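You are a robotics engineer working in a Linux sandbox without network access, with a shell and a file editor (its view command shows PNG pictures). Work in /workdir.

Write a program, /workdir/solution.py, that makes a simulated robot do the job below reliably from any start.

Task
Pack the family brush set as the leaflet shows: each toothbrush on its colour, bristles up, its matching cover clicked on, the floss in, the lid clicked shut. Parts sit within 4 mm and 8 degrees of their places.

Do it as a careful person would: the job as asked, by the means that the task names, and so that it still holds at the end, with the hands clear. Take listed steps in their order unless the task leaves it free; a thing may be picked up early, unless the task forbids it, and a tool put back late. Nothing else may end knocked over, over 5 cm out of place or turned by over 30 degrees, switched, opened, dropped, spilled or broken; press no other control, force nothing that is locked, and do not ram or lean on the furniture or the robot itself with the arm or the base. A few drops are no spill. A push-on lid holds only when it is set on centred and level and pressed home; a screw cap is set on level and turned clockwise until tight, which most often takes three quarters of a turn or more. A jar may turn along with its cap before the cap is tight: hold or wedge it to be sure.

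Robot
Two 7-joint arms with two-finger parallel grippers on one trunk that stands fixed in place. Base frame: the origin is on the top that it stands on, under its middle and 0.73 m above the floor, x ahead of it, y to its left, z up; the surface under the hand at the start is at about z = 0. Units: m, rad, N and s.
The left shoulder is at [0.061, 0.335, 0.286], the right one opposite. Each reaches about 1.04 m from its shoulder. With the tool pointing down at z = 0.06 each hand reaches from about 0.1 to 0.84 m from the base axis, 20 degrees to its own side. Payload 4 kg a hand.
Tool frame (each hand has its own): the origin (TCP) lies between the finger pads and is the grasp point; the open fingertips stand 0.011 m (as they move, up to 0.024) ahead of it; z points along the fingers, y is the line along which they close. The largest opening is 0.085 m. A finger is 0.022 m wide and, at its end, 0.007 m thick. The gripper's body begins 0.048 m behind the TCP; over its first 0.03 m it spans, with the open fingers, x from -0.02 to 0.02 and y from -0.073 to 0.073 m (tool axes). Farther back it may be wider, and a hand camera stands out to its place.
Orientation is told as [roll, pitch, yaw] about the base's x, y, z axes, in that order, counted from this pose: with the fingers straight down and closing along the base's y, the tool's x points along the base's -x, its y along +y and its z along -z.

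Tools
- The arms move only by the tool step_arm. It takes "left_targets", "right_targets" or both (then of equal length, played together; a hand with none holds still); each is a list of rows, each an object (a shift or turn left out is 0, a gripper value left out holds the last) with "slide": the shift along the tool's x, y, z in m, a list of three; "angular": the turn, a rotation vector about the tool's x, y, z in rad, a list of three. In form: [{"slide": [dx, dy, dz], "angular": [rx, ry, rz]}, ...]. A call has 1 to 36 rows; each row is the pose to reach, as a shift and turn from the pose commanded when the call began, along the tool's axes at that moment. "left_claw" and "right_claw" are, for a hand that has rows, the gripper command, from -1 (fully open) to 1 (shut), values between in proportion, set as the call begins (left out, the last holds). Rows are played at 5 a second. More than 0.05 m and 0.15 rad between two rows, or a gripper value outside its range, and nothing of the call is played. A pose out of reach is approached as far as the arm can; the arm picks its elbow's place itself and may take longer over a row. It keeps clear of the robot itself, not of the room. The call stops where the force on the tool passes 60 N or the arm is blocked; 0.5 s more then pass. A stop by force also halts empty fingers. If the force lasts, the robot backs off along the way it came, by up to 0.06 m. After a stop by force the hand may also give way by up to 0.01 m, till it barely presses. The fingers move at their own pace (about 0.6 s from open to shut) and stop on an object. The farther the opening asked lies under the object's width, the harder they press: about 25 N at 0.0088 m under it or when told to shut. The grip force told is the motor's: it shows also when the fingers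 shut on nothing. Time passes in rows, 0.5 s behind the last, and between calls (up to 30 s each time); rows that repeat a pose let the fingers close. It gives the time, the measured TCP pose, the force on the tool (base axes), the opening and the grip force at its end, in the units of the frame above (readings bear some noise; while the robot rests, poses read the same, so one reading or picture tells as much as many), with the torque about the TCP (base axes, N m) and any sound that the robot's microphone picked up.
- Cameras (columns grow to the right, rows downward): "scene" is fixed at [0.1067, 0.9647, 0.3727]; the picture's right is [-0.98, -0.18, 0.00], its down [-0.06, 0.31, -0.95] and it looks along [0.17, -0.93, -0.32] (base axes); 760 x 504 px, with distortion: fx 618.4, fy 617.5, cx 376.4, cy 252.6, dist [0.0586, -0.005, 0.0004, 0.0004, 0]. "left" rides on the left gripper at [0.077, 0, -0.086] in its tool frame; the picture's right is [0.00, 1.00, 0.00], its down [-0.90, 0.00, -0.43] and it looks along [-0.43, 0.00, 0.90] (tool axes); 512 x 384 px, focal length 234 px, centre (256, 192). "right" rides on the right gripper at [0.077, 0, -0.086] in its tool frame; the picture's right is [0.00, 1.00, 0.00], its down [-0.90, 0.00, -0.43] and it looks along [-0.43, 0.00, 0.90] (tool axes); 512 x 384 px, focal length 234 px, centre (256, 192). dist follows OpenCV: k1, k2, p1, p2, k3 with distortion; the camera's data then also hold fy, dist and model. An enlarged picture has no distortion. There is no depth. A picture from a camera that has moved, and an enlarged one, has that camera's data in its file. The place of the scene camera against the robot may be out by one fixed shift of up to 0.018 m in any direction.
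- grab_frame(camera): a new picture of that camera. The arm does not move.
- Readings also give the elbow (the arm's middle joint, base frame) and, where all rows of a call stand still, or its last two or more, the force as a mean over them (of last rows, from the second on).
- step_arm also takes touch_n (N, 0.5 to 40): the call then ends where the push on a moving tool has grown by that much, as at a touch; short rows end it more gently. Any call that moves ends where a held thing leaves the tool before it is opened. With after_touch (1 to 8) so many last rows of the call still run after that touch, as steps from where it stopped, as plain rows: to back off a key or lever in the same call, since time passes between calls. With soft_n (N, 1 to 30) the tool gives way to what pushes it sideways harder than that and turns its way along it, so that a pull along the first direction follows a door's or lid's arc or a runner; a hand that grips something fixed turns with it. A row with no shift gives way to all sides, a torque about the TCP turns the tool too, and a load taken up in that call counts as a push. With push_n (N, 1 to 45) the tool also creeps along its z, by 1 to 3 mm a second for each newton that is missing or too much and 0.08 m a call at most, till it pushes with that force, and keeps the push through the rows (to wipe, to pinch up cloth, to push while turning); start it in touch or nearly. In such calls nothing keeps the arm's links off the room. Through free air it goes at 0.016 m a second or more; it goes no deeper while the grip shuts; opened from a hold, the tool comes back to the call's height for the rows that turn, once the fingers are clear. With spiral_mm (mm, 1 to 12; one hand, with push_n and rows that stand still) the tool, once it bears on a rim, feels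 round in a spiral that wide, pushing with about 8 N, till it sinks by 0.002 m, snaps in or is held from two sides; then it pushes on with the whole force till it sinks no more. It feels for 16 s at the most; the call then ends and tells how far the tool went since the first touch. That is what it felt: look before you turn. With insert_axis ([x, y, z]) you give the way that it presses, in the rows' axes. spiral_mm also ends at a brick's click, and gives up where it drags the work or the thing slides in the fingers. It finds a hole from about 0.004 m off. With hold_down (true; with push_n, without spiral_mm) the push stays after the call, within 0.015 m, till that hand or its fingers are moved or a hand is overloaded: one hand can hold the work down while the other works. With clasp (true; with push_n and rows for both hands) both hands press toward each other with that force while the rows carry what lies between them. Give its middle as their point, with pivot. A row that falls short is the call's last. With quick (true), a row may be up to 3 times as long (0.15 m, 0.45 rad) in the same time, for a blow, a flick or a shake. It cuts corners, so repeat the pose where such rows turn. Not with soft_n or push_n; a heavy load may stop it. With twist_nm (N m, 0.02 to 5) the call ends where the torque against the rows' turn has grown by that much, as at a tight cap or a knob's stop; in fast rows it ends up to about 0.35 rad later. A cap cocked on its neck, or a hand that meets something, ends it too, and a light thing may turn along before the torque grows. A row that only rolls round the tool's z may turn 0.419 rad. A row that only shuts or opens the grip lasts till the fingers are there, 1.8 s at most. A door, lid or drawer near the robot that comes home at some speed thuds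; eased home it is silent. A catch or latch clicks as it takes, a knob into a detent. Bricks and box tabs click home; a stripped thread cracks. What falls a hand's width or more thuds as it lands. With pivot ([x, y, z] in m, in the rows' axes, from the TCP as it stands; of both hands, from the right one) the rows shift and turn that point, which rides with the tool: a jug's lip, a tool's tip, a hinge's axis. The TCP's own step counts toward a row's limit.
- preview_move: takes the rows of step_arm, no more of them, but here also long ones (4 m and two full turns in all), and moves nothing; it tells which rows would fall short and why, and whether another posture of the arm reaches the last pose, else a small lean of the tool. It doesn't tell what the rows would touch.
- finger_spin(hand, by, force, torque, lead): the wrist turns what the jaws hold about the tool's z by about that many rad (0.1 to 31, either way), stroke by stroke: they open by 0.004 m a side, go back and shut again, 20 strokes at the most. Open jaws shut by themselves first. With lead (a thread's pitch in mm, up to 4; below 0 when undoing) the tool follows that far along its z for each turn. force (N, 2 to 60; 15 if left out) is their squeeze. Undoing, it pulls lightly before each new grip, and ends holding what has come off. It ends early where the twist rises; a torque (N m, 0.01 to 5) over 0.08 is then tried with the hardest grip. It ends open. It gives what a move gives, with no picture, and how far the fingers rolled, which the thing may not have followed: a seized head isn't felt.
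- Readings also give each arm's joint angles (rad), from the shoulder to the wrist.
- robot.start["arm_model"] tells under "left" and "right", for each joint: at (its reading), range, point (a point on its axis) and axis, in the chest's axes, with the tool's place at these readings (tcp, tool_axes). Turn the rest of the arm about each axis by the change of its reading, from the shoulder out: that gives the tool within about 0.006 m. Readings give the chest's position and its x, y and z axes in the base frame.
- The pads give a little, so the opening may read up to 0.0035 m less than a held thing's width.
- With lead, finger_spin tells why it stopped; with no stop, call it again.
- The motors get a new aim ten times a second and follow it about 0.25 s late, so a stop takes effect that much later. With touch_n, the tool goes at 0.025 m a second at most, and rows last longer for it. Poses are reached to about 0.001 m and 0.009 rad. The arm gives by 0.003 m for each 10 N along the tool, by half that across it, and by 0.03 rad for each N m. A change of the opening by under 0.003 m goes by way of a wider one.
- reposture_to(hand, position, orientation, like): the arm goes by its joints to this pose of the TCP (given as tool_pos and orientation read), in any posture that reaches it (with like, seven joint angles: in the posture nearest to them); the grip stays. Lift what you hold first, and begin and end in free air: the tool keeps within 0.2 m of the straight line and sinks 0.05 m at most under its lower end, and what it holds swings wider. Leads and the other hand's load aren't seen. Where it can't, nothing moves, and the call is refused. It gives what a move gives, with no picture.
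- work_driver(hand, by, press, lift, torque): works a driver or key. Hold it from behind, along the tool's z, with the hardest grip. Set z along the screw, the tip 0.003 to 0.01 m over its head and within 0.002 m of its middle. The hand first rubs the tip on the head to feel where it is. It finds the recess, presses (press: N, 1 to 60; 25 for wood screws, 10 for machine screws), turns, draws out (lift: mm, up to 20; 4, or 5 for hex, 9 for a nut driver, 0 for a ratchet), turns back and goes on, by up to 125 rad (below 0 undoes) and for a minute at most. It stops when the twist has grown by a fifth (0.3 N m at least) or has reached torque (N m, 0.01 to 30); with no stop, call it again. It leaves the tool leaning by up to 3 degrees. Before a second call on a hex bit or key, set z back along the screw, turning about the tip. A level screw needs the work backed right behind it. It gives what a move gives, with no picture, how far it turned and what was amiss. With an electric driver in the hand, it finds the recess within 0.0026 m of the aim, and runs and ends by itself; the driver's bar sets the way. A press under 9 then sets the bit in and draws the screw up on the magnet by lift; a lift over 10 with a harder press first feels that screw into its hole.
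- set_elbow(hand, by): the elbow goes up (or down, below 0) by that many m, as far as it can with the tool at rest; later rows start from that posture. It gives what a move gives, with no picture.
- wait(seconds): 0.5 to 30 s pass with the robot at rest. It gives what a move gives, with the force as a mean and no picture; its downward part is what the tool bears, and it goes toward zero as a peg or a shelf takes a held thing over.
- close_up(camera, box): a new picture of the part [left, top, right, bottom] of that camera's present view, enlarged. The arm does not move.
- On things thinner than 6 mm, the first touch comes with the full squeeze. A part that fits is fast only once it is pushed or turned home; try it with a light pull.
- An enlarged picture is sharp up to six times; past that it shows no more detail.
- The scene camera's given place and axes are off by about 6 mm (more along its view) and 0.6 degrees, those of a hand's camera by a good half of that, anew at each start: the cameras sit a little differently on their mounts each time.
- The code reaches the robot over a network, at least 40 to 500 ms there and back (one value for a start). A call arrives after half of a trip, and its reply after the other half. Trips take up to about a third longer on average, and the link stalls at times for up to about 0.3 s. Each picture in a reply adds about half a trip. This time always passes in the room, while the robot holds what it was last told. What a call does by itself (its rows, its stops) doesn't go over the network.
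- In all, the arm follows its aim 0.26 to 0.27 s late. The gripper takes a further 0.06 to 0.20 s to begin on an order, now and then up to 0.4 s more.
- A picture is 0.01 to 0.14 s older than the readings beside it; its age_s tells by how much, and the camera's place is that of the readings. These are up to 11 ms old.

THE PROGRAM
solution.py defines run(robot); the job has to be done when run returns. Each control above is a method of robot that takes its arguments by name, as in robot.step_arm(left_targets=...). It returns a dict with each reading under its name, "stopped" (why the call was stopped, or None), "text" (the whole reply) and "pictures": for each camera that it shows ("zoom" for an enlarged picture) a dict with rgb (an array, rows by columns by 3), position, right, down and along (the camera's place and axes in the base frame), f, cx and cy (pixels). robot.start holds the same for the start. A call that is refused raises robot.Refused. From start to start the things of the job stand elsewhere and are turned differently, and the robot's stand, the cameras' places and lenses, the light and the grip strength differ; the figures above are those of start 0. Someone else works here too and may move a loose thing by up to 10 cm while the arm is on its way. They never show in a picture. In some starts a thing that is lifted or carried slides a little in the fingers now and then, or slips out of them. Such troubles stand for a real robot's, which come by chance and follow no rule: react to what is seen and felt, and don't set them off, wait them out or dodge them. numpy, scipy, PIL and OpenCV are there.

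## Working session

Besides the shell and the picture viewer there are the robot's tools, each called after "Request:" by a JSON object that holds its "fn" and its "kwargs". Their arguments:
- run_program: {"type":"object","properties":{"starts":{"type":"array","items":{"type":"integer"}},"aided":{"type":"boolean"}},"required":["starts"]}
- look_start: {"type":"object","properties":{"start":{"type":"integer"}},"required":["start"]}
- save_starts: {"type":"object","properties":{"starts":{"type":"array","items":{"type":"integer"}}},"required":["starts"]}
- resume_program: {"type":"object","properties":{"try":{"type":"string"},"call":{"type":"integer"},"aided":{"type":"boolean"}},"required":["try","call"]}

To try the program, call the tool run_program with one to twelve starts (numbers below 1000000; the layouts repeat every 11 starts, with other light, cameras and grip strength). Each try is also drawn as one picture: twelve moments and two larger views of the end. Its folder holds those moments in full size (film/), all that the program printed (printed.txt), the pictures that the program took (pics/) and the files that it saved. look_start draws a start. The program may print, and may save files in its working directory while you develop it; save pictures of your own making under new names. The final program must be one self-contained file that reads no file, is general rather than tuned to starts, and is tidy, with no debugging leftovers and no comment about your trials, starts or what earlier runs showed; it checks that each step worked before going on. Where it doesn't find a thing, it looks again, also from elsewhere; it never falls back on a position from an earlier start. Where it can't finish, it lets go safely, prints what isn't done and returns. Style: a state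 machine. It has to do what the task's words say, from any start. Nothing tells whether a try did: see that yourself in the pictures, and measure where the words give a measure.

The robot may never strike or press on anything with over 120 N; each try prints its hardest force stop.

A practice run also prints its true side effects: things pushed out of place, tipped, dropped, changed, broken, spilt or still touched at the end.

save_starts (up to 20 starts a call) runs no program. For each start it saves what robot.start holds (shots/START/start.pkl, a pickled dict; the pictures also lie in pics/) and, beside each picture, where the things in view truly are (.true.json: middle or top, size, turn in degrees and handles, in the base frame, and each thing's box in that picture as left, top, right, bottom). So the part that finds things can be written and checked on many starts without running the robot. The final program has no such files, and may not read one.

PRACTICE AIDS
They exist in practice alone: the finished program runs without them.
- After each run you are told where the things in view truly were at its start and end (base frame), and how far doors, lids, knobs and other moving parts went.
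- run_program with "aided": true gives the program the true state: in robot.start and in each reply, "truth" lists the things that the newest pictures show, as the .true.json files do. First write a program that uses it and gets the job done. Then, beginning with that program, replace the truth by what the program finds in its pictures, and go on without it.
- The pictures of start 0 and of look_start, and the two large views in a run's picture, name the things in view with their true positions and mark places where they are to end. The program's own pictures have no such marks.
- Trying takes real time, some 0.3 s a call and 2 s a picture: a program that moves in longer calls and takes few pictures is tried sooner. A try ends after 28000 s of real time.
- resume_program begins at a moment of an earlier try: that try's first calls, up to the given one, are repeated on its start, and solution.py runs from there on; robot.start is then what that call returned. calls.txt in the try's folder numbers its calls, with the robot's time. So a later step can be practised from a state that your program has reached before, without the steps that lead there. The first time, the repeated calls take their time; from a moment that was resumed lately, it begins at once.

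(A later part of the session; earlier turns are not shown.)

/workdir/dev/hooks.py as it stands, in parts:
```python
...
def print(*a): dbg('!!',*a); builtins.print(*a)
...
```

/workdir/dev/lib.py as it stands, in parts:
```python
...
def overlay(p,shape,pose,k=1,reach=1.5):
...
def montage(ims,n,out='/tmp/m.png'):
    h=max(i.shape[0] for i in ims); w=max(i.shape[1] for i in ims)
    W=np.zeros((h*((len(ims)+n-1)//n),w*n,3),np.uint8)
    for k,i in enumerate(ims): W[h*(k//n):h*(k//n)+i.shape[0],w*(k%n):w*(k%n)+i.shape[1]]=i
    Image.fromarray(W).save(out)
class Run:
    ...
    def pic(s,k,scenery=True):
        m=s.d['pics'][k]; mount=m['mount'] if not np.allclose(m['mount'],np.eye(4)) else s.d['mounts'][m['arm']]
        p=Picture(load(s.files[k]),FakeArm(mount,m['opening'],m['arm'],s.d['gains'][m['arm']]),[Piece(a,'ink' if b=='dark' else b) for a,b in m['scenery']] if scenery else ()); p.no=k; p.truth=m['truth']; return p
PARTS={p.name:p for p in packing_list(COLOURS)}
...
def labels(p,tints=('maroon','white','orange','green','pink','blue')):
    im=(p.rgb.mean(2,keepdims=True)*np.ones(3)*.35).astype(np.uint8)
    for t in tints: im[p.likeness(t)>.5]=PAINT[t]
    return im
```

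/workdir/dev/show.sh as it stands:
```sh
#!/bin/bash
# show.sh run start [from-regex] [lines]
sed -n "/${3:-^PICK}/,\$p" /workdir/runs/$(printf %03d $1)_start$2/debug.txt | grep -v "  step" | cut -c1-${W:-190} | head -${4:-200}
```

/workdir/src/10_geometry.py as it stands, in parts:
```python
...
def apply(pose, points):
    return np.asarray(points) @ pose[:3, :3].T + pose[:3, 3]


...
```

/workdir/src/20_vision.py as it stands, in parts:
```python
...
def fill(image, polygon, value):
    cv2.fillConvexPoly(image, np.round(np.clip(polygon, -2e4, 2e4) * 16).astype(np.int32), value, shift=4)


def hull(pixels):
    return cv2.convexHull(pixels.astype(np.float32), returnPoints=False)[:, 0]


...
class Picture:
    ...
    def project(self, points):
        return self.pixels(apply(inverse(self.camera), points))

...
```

```bash
cd /workdir; grep -h "floss\|in hand" runs/018_start0/debug.txt | sed -n '/PICK floss/,$p' | grep -v "^RECOV\|^SE\|^VERI" | cut -c1-230 | head -14; echo; grep -A3 "SEAT floss" runs/018_start*/debug.txt | grep "in hand" | cut -c10-250; echo; grep "floss" runs/018_start10/debug.txt runs/018_start8/debug.txt | cut -c10-190 | head -40
```

```text
PICK floss call 631 t 863
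   pick floss pics [111] [-0.1  0.1 -0. ] rot [ 0.  -0.  -0.1] share 0.79/190 TRUE [433. 367.  19.] yaw -70.0 tilt 0 bias [-0.3 -0.9  0.3]
   in hand: chosen [0. 0. 0.] rot [0. 0. 0.] ['0.53', '0.57', '0.54', '0.53'] slid [ 0.  -0.1 -0.7] rot [-1.1 -0.  -0. ] pic 112 est [212.2 172.5  54.3] yaw -90.4 tilt 0.4 TRUE [213. 172.  54.] yaw -90.0 tilt 0
!! Could not put it in its place and press it home (floss): it cannot be made out in the hand
   examine floss pics [116, 117, 118] [432.4 368.2  18.4] yaw -70.3 tilt 0.0 share 0.82/628 TRUE [433. 367.  19.] yaw -70.0 tilt 0
PICK floss call 671 t 916
   pick floss pics [119] [ 0.3 -0.1 -0. ] rot [ 0. -0. -0.] share 0.78/190 TRUE [433. 367.  19.] yaw -70.0 tilt 0 bias [-0.8 -0.9 -0. ]
   in hand: chosen [0. 0. 0.] rot [0. 0. 0.] ['0.53', '0.56', '0.53', '0.53'] slid [ 0.  -0.6 -0. ] rot [-1.4 -0.  -0. ] pic 120 est [212.9 171.5  53.1] yaw -90.1 tilt 0.4 TRUE [213. 171.  54.] yaw -90.0 tilt 0
!! Could not put it in its place and press it home (floss): it cannot be made out in the hand
   examine floss pics [124, 125, 126] [432.  368.6  18.5] yaw -70.3 tilt 0.0 share 0.81/625 TRUE [433. 368.  19.] yaw -70.0 tilt 0
PICK floss call 716 t 983
   pick floss pics [127] [ 0.3 -0.1 -0. ] rot [ 0. -0. -0.] share 0.79/190 TRUE [433. 368.  19.] yaw -70.0 tilt 0 bias [-0.8 -0.8 -0.2]
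   in hand: chosen [0. 0. 0.] rot [0. 0. 0.] ['0.53', '0.54', '0.56', '0.52'] slid [ 0.  -0.6  0.2] rot [-3.3 -0.  -0. ] pic 128 est [213.6 171.3  50.5] yaw -89.8 tilt 0.2 TRUE [214. 170.  51.] yaw -90.0 tilt 0
!! Could not put it in its place and press it home (floss): it cannot be made out in the hand

start0/debug.txt-   in hand: chosen [0. 0. 0.] rot [0. 0. 0.] ['0.53', '0.57', '0.54', '0.53'] slid [ 0.  -0.1 -0.7] rot [-1.1 -0.  -0. ] pic 112 est [212.2 172.5  54.3] yaw -90.4 tilt 0.4 TRUE [213. 172.  54.] yaw -90.0 tilt 0
start0/debug.txt-   in hand: chosen [0. 0. 0.] rot [0. 0. 0.] ['0.53', '0.56', '0.53', '0.53'] slid [ 0.  -0.6 -0. ] rot [-1.4 -0.  -0. ] pic 120 est [212.9 171.5  53.1] yaw -90.1 tilt 0.4 TRUE [213. 171.  54.] yaw -90.0 tilt 0
start0/debug.txt-   in hand: chosen [0. 0. 0.] rot [0. 0. 0.] ['0.53', '0.54', '0.56', '0.52'] slid [ 0.  -0.6  0.2] rot [-3.3 -0.  -0. ] pic 128 est [213.6 171.3  50.5] yaw -89.8 tilt 0.2 TRUE [214. 170.  51.] yaw -90.0 tilt 0
start0/debug.txt-   in hand: chosen [0. 0. 0.] rot [0. 0. 0.] ['0.54', '0.54', '0.53', '0.54'] slid [ 0.1 -0.2 -0. ] rot [-1.3 -0.  -0. ] pic 136 est [211.7 172.   52.8] yaw -90.4 tilt 0.2 TRUE [213. 171.  53.] yaw -91.0 tilt 0
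start0/debug.txt-   in hand: chosen [0. 0. 0.] rot [0. 0. 0.] ['0.22', '0.54', '0.53', '0.53'] slid [ 0.1  0.3 -3.3] rot [ 0.2 -0.  -0. ] pic 144 est [212.2 171.8  53.8] yaw -90.0 tilt 0.2 TRUE [213. 171.  51.] yaw -90.0 tilt 2
start0/debug.txt-   in hand: chosen [0. 0. 0.] rot [0. 0. 0.] ['0.53', '0.57', '0.55', '0.54'] slid [ 0.  -0.3  0.2] rot [-1.3 -0.  -0. ] pic 152 est [211.5 171.1  52.9] yaw -90.2 tilt 0.1 TRUE [212. 170.  54.] yaw -90.0 tilt 0
start0/debug.txt-   in hand: chosen [0. 0. 0.] rot [0. 0. 0.] ['0.53', '0.56', '0.55', '0.53'] slid [ 0.  -0.1  0.2] rot [-1.4 -0.  -0. ] pic 160 est [212.4 171.5  51.6] yaw -90.0 tilt 0.3 TRUE [213. 171.  53.] yaw -90.0 tilt 0
start1/debug.txt-   in hand: chosen [-0.1 -0.1 -0.1] rot [-0. -0.  0.] ['0.85', '0.87', '0.86', '0.86'] slid [-0.2  0.1 -0.5] rot [-1. -0.  0.] pic 96 est [213.9 171.5  52.8] yaw -90.3 tilt 0.2 TRUE [214. 171.  53.] yaw -90.0 tilt 0
start2/debug.txt-   in hand: chosen [ 0.2  0.6 -3.8] rot [1.3 0.  0. ] ['0.28', '0.93', '0.94', '0.92'] slid [ 0.2  0.6 -3.8] rot [1.3 0.  0. ] pic 105 est [213.6 -31.4  51.7] yaw -89.7 tilt 1.0 TRUE [214. -32.  52.] yaw -90.0 tilt 0
start3/debug.txt-   in hand: chosen [ 0.3 -0.6 -0.3] rot [ 0.  0. -0.] ['0.90', '0.88', '0.88', '0.89'] slid [ 0.3 -0.7 -0.2] rot [ 0.1  0.  -0. ] pic 116 est [212.1 -31.4  51.6] yaw -90.3 tilt 0.1 TRUE [212. -31.  52.] yaw -89.0 tilt 1
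start4/debug.txt-   in hand: chosen [-0.3  0.  -0.1] rot [-0. -0. -0.] ['0.92', '0.94', '0.94', '0.94'] slid [-0.3  0.1 -0.2] rot [-0.8 -0.  -0. ] pic 93 est [211.4  68.7  52.4] yaw -90.1 tilt 0.2 TRUE [212.  70.  53.] yaw -90.0 tilt 0
start5/debug.txt-   in hand: chosen [-0.2 -0.3 -0.2] rot [-0. -0.  0.] ['0.91', '0.91', '0.90', '0.92'] slid [-0.2 -0.6  0.1] rot [-1. -0.  0.] pic 106 est [213.   69.3  51.9] yaw -90.1 tilt 0.1 TRUE [213.  69.  52.] yaw -90.0 tilt 0
start7/debug.txt-   in hand: chosen [ 0.  -0.1  0. ] rot [-0. -0. -0.] ['0.83', '0.84', '0.84', '0.84'] slid [-0.7 -0.1  1.2] rot [-0.   0.9 -0. ] pic 109 est [164.9 119.7  54.3] yaw -90.2 tilt 0.2 TRUE [165. 120.  55.] yaw -90.0 tilt 0
start8/debug.txt-   in hand: chosen [-0.3  0.   0. ] rot [ 0.  0. -0.] ['0.91', '0.91', '0.92', '0.89'] slid [-0.4  0.5 -0.3] rot [ 1.1  0.  -0. ] pic 117 est [214.   68.7  53.1] yaw -89.8 tilt 0.3 TRUE [215.  69.  53.] yaw -89.0 tilt 2
start9/debug.txt-   in hand: chosen [0. 0. 0.] rot [0. 0. 0.] ['0.57', '0.55', '0.54', '0.55'] slid [-0.1 -0.5  0.1] rot [-0.9 -0.  -0. ] pic 92 est [213.6 170.8  52.9] yaw -89.8 tilt 0.4 TRUE [213. 171.  53.] yaw -90.0 tilt 1
start9/debug.txt-   in hand: chosen [-0.   0.1  0.1] rot [ 0.  0. -0.] ['0.85', '0.87', '0.86', '0.86'] slid [ 0.  -0.3  0.6] rot [-0.  0. -0.] pic 100 est [212.2 169.3  51.7] yaw -90.0 tilt 0.5 TRUE [212. 169.  53.] yaw -90.0 tilt 0

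start10/debug.txt:SEARCH floss call 174 t 239
start10/debug.txt:   examine floss pics [41, 42, 43] [168.9 486.2   4.7] yaw -99.7 tilt 92.8 share 0.57/195 TRUE [172. 471.  19.] yaw 107.0 tilt 0
start10/debug.txt:   examine floss pics [44, 45, 46] [322.4 442.4   7.6] yaw -89.3 tilt 90.0 share 0.37/147 TRUE [172. 471.  19.] yaw 107.0 tilt 0
start10/debug.txt:   examine floss pics [47, 48, 49] [312.1 443.8   5.6] yaw 13.6 tilt 83.6 share 0.31/173 TRUE [172. 471.  19.] yaw 107.0 tilt 0
start10/debug.txt:   examine floss pics [55, 56, 57] [316.7  85.1   4.2] yaw 90.0 tilt 76.5 share 0.35/153 TRUE [172. 471.  19.] yaw 107.0 tilt 0
start10/debug.txt:!! Could not find a part and measure how it lies (floss): it is nowhere to be seen
start10/debug.txt:RECOVER floss call 258 t 356
start10/debug.txt:SEARCH floss call 569 t 739
start10/debug.txt:   examine floss pics [109, 110, 111] [172.2 486.    6.1] yaw -159.2 tilt 88.5 share 0.60/211 TRUE [172. 471.  19.] yaw 107.0 tilt 0
start10/debug.txt:   examine floss pics [112, 113, 114] [307.3 159.4  15.1] yaw 2.5 tilt 139.5 share 0.55/103 TRUE [172. 471.  19.] yaw 107.0 tilt 0
start10/debug.txt:   examine floss pics [115, 116, 117] [263.1 166.4  25.6] yaw 47.3 tilt 96.9 share 0.28/154 TRUE [172. 471.  19.] yaw 107.0 tilt 0
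start10/debug.txt:   examine floss pics [118, 119, 120] [310.9 161.8  14.9] yaw -96.1 tilt 89.2 share 0.20/146 TRUE [172. 471.  19.] yaw 107.0 tilt 0
start10/debug.txt:   examine floss pics [126, 127, 128] [297.3 182.   23.1] yaw -77.6 tilt 150.8 share 0.23/215 TRUE [172. 471.  19.] yaw 107.0 tilt 0
start10/debug.txt:   examine floss pics [129, 130, 131] [295.5 188.9  10. ] yaw -91.3 tilt 71.5 share 0.45/131 TRUE [172. 471.  19.] yaw 107.0 tilt 0
start10/debug.txt:   examine floss pics [132, 133, 134] [304.9 175.1  15.3] yaw 153.1 tilt 97.9 share 0.22/133 TRUE [172. 471.  19.] yaw 107.0 tilt 0
start10/debug.txt:   examine floss pics [139, 140, 141] [168.9 484.2  12.3] yaw 60.8 tilt 86.9 share 0.35/226 TRUE [172. 471.  19.] yaw 107.0 tilt 0
start10/debug.txt:!! Could not find a part and measure how it lies (floss): it is nowhere to be seen
start10/debug.txt:RECOVER floss call 697 t 887
start10/debug.txt:SEARCH floss call 699 t 891
start10/debug.txt:   examine floss pics [142, 143, 144] [168.8 486.2   4.6] yaw -88.4 tilt 87.5 share 0.58/197 TRUE [172. 471.  19.] yaw 107.0 tilt 0
start10/debug.txt:   examine floss pics [145, 146, 147] [281.7 176.    2.7] yaw 43.5 tilt 83.7 share 0.16/97 TRUE [172. 471.  19.] yaw 107.0 tilt 0
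start10/debug.txt:   examine floss pics [148, 149, 150] [172.4 487.6   5.7] yaw -144.9 tilt 95.5 share 0.50/202 TRUE [172. 471.  19.] yaw 107.0 tilt 0
start10/debug.txt:   examine floss pics [156, 157, 158] [281.6 169.4   6.6] yaw -82.2 tilt 33.4 share 0.36/72 TRUE [172. 471.  19.] yaw 107.0 tilt 0
start10/debug.txt:   examine floss pics [159, 160, 161] [314.3 181.   16.9] yaw 81.8 tilt 83.3 share 0.34/176 TRUE [172. 471.  19.] yaw 107.0 tilt 0
start10/debug.txt:!! Could not find a part and measure how it lies (floss): it is nowhere to be seen
start10/debug.txt:RECOVER floss call 790 t 1010
start10/debug.txt:FINISH floss call 791 t 1011
start10/debug.txt:!! Not packed: floss, lid.
start8/debug.txt:SEARCH floss call 187 t 283
start8/debug.txt:   examine floss pics [42, 43, 44] [482.5 147.6  21.1] yaw 26.4 tilt 87.4 share 0.13/322 TRUE [461. 148.  16.] yaw -103.0 tilt 22
start8/debug.txt:   examine floss pics [45, 46, 47] [372.5 346.9  11.2] yaw -99.1 tilt 88.4 share 0.26/201 TRUE [461. 148.  16.] yaw -103.0 tilt 22
start8/debug.txt:   examine floss pics [53, 54, 55] [200.6 349.3  25.9] yaw -3.3 tilt 110.8 share 0.23/261 TRUE [461. 148.  16.] yaw -103.0 tilt 22
start8/debug.txt:   examine floss pics [56, 57, 58] [244.5   5.1   2.2] yaw -108.3 tilt 96.1 share 0.36/134 TRUE [461. 148.  16.] yaw -103.0 tilt 22
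start8/debug.txt:   examine floss pics [63, 64, 65] [285.2 345.4  34.6] yaw 177.4 tilt 114.7 share 0.23/229 TRUE [461. 148.  16.] yaw -103.0 tilt 22
start8/debug.txt:!! Could not find a part and measure how it lies (floss): it is nowhere to be seen
start8/debug.txt:RECOVER floss call 281 t 400
start8/debug.txt:SEARCH floss call 605 t 788
start8/debug.txt:   examine floss pics [113, 114, 115] [460.8 149.3  15.6] yaw -103.4 tilt 21.9 share 0.96/608 TRUE [461. 148.  16.] yaw -103.0 tilt 22
start8/debug.txt:PICK floss call 615 t 797
start8/debug.txt:   pick floss pics [116] [ 1.3 -0.4 -0.3] rot [ 0.  -0.1  0.1] share 0.95/183 TRUE [461. 148.  16.] yaw -103.0 tilt 22 bias [ 0.  -0.7  0.7]
```

```bash
cd /workdir && cat > /tmp/a.py <<'E'
from lib import *
ims=[];lab=[]
for st,ks in ((0,(112,)),(9,(92,)),(10,(41,42)),(8,(42,43))):
    r=Run(18,st)
    for k in ks:
        p=r.pic(k); l=[l for l in r.log if k in l['pics']][0]
        ims.append(overlay(p,PARTS['floss'].shape,l['pose'])); lab.append(labels(p,('white','ink')))
        print(st,k,p.arm.gains)
sm=lambda i: cv2.resize(i,None,fx=.66,fy=.66,interpolation=cv2.INTER_AREA)
montage([sm(i) for i in ims[:3]+lab[:3]+ims[3:]+lab[3:]],3)
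E
./py /tmp/a.py
```

```text
0 112 [0.94 0.95 0.96]
9 92 [0.9  0.87 0.85]
10 41 [0.87 0.86 0.88]
10 42 [0.87 0.86 0.88]
8 42 [0.94 0.96 1.07]
8 43 [0.94 0.96 1.07]
```

View /tmp/m.png

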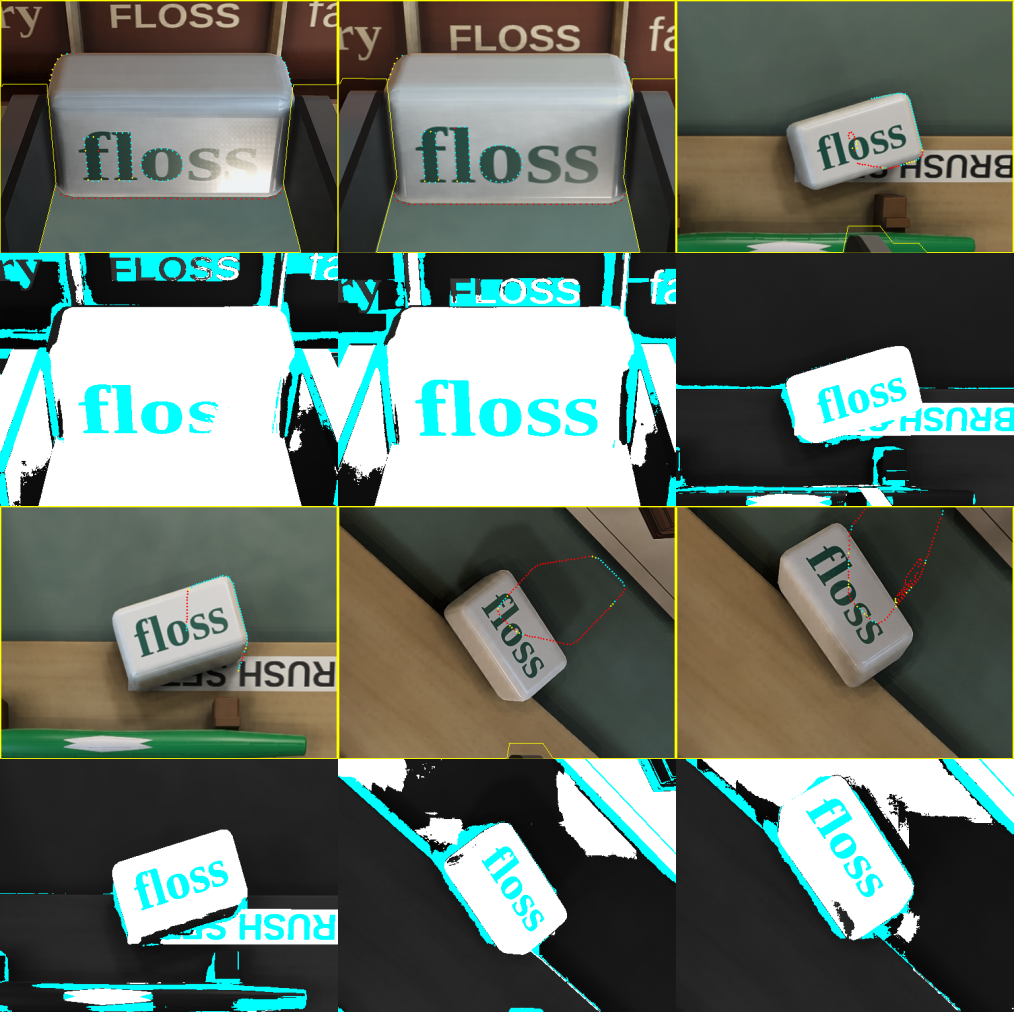

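```bash
cd /workdir && W=200 dev/show.sh 18 6 '^PICK blue cover' 50 | grep -v "^RECOV"; cat > /tmp/a.py <<'E'
from lib import *
r=Run(18,6)
print(len(r.files))
E
./py /tmp/a.py
```

```text
PICK blue cover call 451 t 503
   plan left cost 3.1 grip [ -0.  -22.8   6.1] z [0.0, 0.97, -0.26] x [-0.0, -0.26, -0.97] w 36 open 52 to [410.    9.   21.7] yaw -0.0 tilt 28.0 (2 calls)
   pick blue cover pics [86] [13.1  0.1  8.1] rot [-0.   5.5 -0. ] share 0.34/92 TRUE [472. -22.  10.] yaw -88.0 tilt 90 bias [-0.  -0.7  0. ]
!! Could not take it (blue cover): it is no longer where it was
SEARCH blue cover call 458 t 514
   examine blue cover pics [87, 88, 89] [471.3 -23.   10.3] yaw -88.3 tilt 89.7 share 0.97/304 TRUE [472. -22.  10.] yaw -88.0 tilt 90
PICK blue cover call 469 t 527
   plan left cost 4.6 grip [ -0.  -24.4   0.3] z [0.0, 0.97, -0.26] x [-0.0, -0.26, -0.97] w 36 open 52 to [410.    9.   24.7] yaw 180.0 tilt 28.0 (2 calls)
   pick blue cover pics [90] [0.1 0.  0.2] rot [-0.   0.1 -0. ] share 0.98/92 TRUE [472. -22.  10.] yaw -88.0 tilt 90 bias [ 0.2 -0.7 -0.5]
SET_ASIDE blue cover call 479 t 543
!! Could not set it down, to take it anew (blue cover): stopped in row 18 (left hand): the held thing left the tool; the commanded pose is now the measured one
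SEARCH blue cover call 483 t 550
   examine blue cover pics [91, 92, 93] [473.5  -8.3  46.9] yaw -28.5 tilt 92.2 share 0.17/260 TRUE [478.   0.  18.] yaw 29.0 tilt 90
   examine blue cover pics [96, 97, 98] [479.8  -1.1  14.1] yaw 96.7 tilt 100.7 share 0.35/206 TRUE [478.   0.  18.] yaw 29.0 tilt 90
   unwind right [-0.344, 0.059, 0.853, 1.77, -0.04, 1.332, 0.061] [-0.997, 0.07, 0.162, 1.749, -0.014, 1.326, 0.016] 4
   unwind left [0.824, -0.141, 1.871, 1.768, 0.14, 1.328, -0.112] [-1.096, 0.072, 0.054, 1.744, -0.005, 1.326, 0.023] 7
      preview 537 ['left_targets'] (row 10: the arm would meet the robot's body; short by 0.029 m and 0.122 rad; another posture of the arm reaches the las
      SHORT the left arm fell short by 189 mm and 0.00 rad from [105.5  30.8  93.6] yaw 160.1 tilt 170.4 to [105.5  30.8 320. ] yaw 160.1 tilt 170.4 at [104.4  29.5 130.6] yaw 160.2 tilt 170.4 12 rows
   unwind left [2.129, 0.744, 1.279, 2.222, -0.925, 1.096, -3.056] [-1.028, 0.07, 0.129, 1.744, -0.01, 1.33, 0.024] 11
   examine blue cover pics [104, 105, 106] [ 31.3 -22.4  14.7] yaw -138.0 tilt 89.0 share 0.10/232 TRUE [478.   0.  18.] yaw 29.0 tilt 90
!! Could not find a part and measure how it lies (blue cover): the left arm has no free way
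SEARCH blue cover call 554 t 651
   examine blue cover pics [107, 108, 109] [473.8  -8.8  46. ] yaw 13.2 tilt 94.4 share 0.18/258 TRUE [478.   0.  18.] yaw 29.0 tilt 90
   examine blue cover pics [112, 113, 114] [479.    1.8  16. ] yaw -132.7 tilt 88.6 share 0.31/249 TRUE [478.   0.  18.] yaw 29.0 tilt 90
   unwind right [0.92, -0.106, 2.007, 1.765, 0.101, 1.333, -0.084] [-1.038, 0.07, 0.108, 1.745, -0.003, 1.325, 0.002] 7
   unwind left [0.778, -0.155, 1.806, 1.772, 0.155, 1.333, -0.14] [-1.047, 0.07, 0.11, 1.747, -0.012, 1.325, 0.028] 6
   unwind right [0.866, -0.152, 1.897, 1.773, 0.154, 1.325, -0.147] [-0.979, 0.066, 0.175, 1.752, -0.009, 1.319, 0.009] 7
   unwind right [-0.389, -0.052, -0.993, 1.843, 0.038, 1.197, -0.616] [-1.169, 0.075, -0.023, 1.74, -0.002, 1.328, 0.003] 4
!! Could not find a part and measure how it lies (blue cover): it is nowhere to be seen
SEARCH blue cover call 635 t 768
   examine blue cover pics [125, 126, 127] [474.4  -4.5  32. ] yaw -165.6 tilt 86.2 share 0.20/246 TRUE [478.   0.  18.] yaw 29.0 tilt 90
   examine blue cover pics [130, 131, 132] [478.8   2.    9.5] yaw 134.6 tilt 94.7 share 0.37/167 TRUE [478.   0.  18.] yaw 29.0 tilt 90
   unwind right [-1.45, -0.293, -2.365, 1.546, -0.063, 1.436, -1.857] [-1.216, 0.073, -0.073, 1.742, 0.0, 1.325, 0.0] 8
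   unwind left [-0.346, 0.073, 0.878, 1.756, -0.052, 1.337, 0.103] [-1.086, 0.072, 0.059, 1.745, 0.002, 1.325, 0.012] 4
   unwind right [-0.733, -0.065, -1.309, 1.841, 0.028, 1.189, -0.592] [-1.183, 0.072, -0.038, 1.744, -0.002, 1.323, 0.003] 5
!! Could not find a part and measure how it lies (blue cover): it is nowhere to be seen
FINISH blue cover call 710 t 860
   unwind left [-0.342, 0.08, 0.887, 1.761, -0.058, 1.335, 0.106] [-1.063, 0.068, 0.086, 1.749, -0.005, 1.321, 0.016] 4
!! Not packed: blue cover, floss, lid.
calls 717 pics 143 clock 869.3 real 1160
143
```

```bash
cd /workdir && cat > /tmp/a.py <<'E'
from lib import *
ims=[]
r=Run(18,6)
for k in (90,91,92,96,97,98):
    p=r.pic(k); l=[l for l in r.log if k in l['pics']][0]
    ims.append(overlay(p,PARTS['blue cover'].shape,l['pose']))
sm=lambda i: cv2.resize(i,None,fx=.8,fy=.8,interpolation=cv2.INTER_AREA)
montage([sm(i) for i in ims],3)
E
./py /tmp/a.py
```

```text
(no output)
```

View /tmp/m.png

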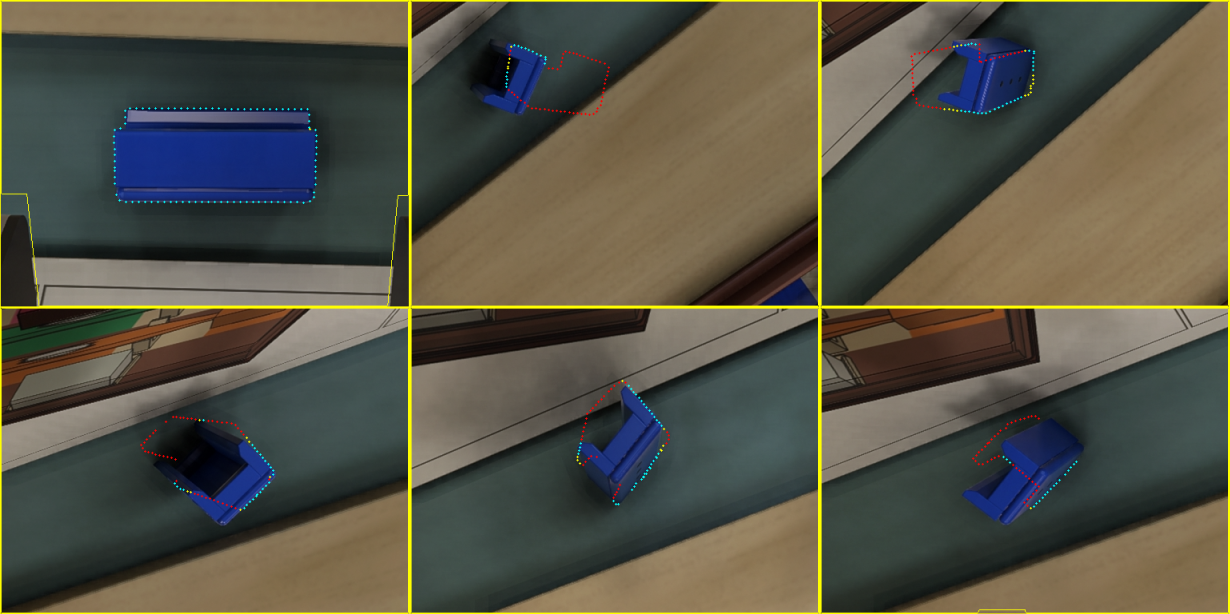

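```bash
cd /workdir && cat > /tmp/a.py <<'E'
from lib import *
for st in range(11):
    r=Run(18,st); out=[]
    for l in [l for l in r.log if l['name']=='floss' and l['what'] in('examine','look_in_hand','verify') and l['share']>.5][::2][:5]:
        p=r.pic(l['pics'][0]); sm=cv2.GaussianBlur(p.rgb,(0,0),.6)
        g=(sm[...,1]-(sm[...,0]+sm[...,2])/2)/(sm[...,1]+10)
        m=np.zeros(g.shape,np.uint8); px=p.project(apply(l['pose'],PARTS['floss'].shape[0].points)); fill(m,px[hull(px)],1)
        ink=cv2.dilate((p.likeness('ink')>.5).astype(np.uint8),np.ones((7,7),np.uint8))
        fl=(cv2.erode(m,np.ones((7,7),np.uint8))>0)&(ink==0)&(p.tops<1)
        h=cv2.cvtColor(sm,cv2.COLOR_RGB2HSV)
        tb=(m==0)&(p.tops<1)&(h[...,0]>90)&(h[...,0]<210)&(h[...,1]<.4)&(h[...,2]>40)
        out.append(f"{l['what'][:2]}{p.arm.name[0]} {np.percentile(g[fl],[50,98]).round(2).tolist()}"+(f" T{np.percentile(g[tb],[5,50]).round(2).tolist()}" if tb.sum()>3000 else ''))
    print(st,' | '.join(out))
E
./py /tmp/a.py 2>&1 | sed 's/\([0-9]\.[0-9][0-9]\)[0-9]*/\1/g'
```

```text
0 exl [0.01, 0.02] T[0.1, 0.11] | lol [0.0, 0.02] T[0.1, 0.11] | lol [0.0, 0.02] T[0.1, 0.11] | lol [0.0, 0.02] T[0.1, 0.11] | lol [0.0, 0.03] T[0.1, 0.11]
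1 exr [0.01, 0.03] T[0.1, 0.11] | lor [0.01, 0.03] | lor [0.01, 0.03] | ver [0.01, 0.02]
2 exr [0.02, 0.03] T[0.1, 0.12] | lol [0.0, 0.01] T[0.09, 0.11] | vel [-0.0, 0.01]
3 exr [0.0, 0.04] T[0.1, 0.11] | lor [0.0, 0.03] | lor [0.0, 0.03] | ver [-0.0, 0.0] T[0.11, 0.12]
4 exl [-0.0, 0.01] T[0.12, 0.13] | lol [-0.0, 0.02] | lol [-0.0, 0.02]
5 exr [0.0, 0.02] T[0.11, 0.12] | lor [0.01, 0.02] | lor [0.01, 0.02] | ver [0.01, 0.03] | ver [0.01, 0.02] T[0.09, 0.11]
6 exl [0.0, 0.05] T[0.1, 0.11]
7 exl [0.01, 0.01] T[0.1, 0.11] | lor [0.0, 0.02] T[0.1, 0.1] | lor [0.0, 0.02] T[0.1, 0.1]
8 exl [-0.0, 0.01] T[0.1, 0.12] | lor [0.01, 0.04] | lor [0.01, 0.04] | exr [-0.01, 0.01] T[0.1, 0.11]
9 exl [0.02, 0.07] T[0.11, 0.13] | lor [0.01, 0.03] T[0.11, 0.12] | lor [0.01, 0.02] T[0.11, 0.12] | lor [0.02, 0.04] | lor [0.02, 0.04]
10 exl [0.01, 0.03] T[0.1, 0.11] | exl [-0.23, 0.05]
```

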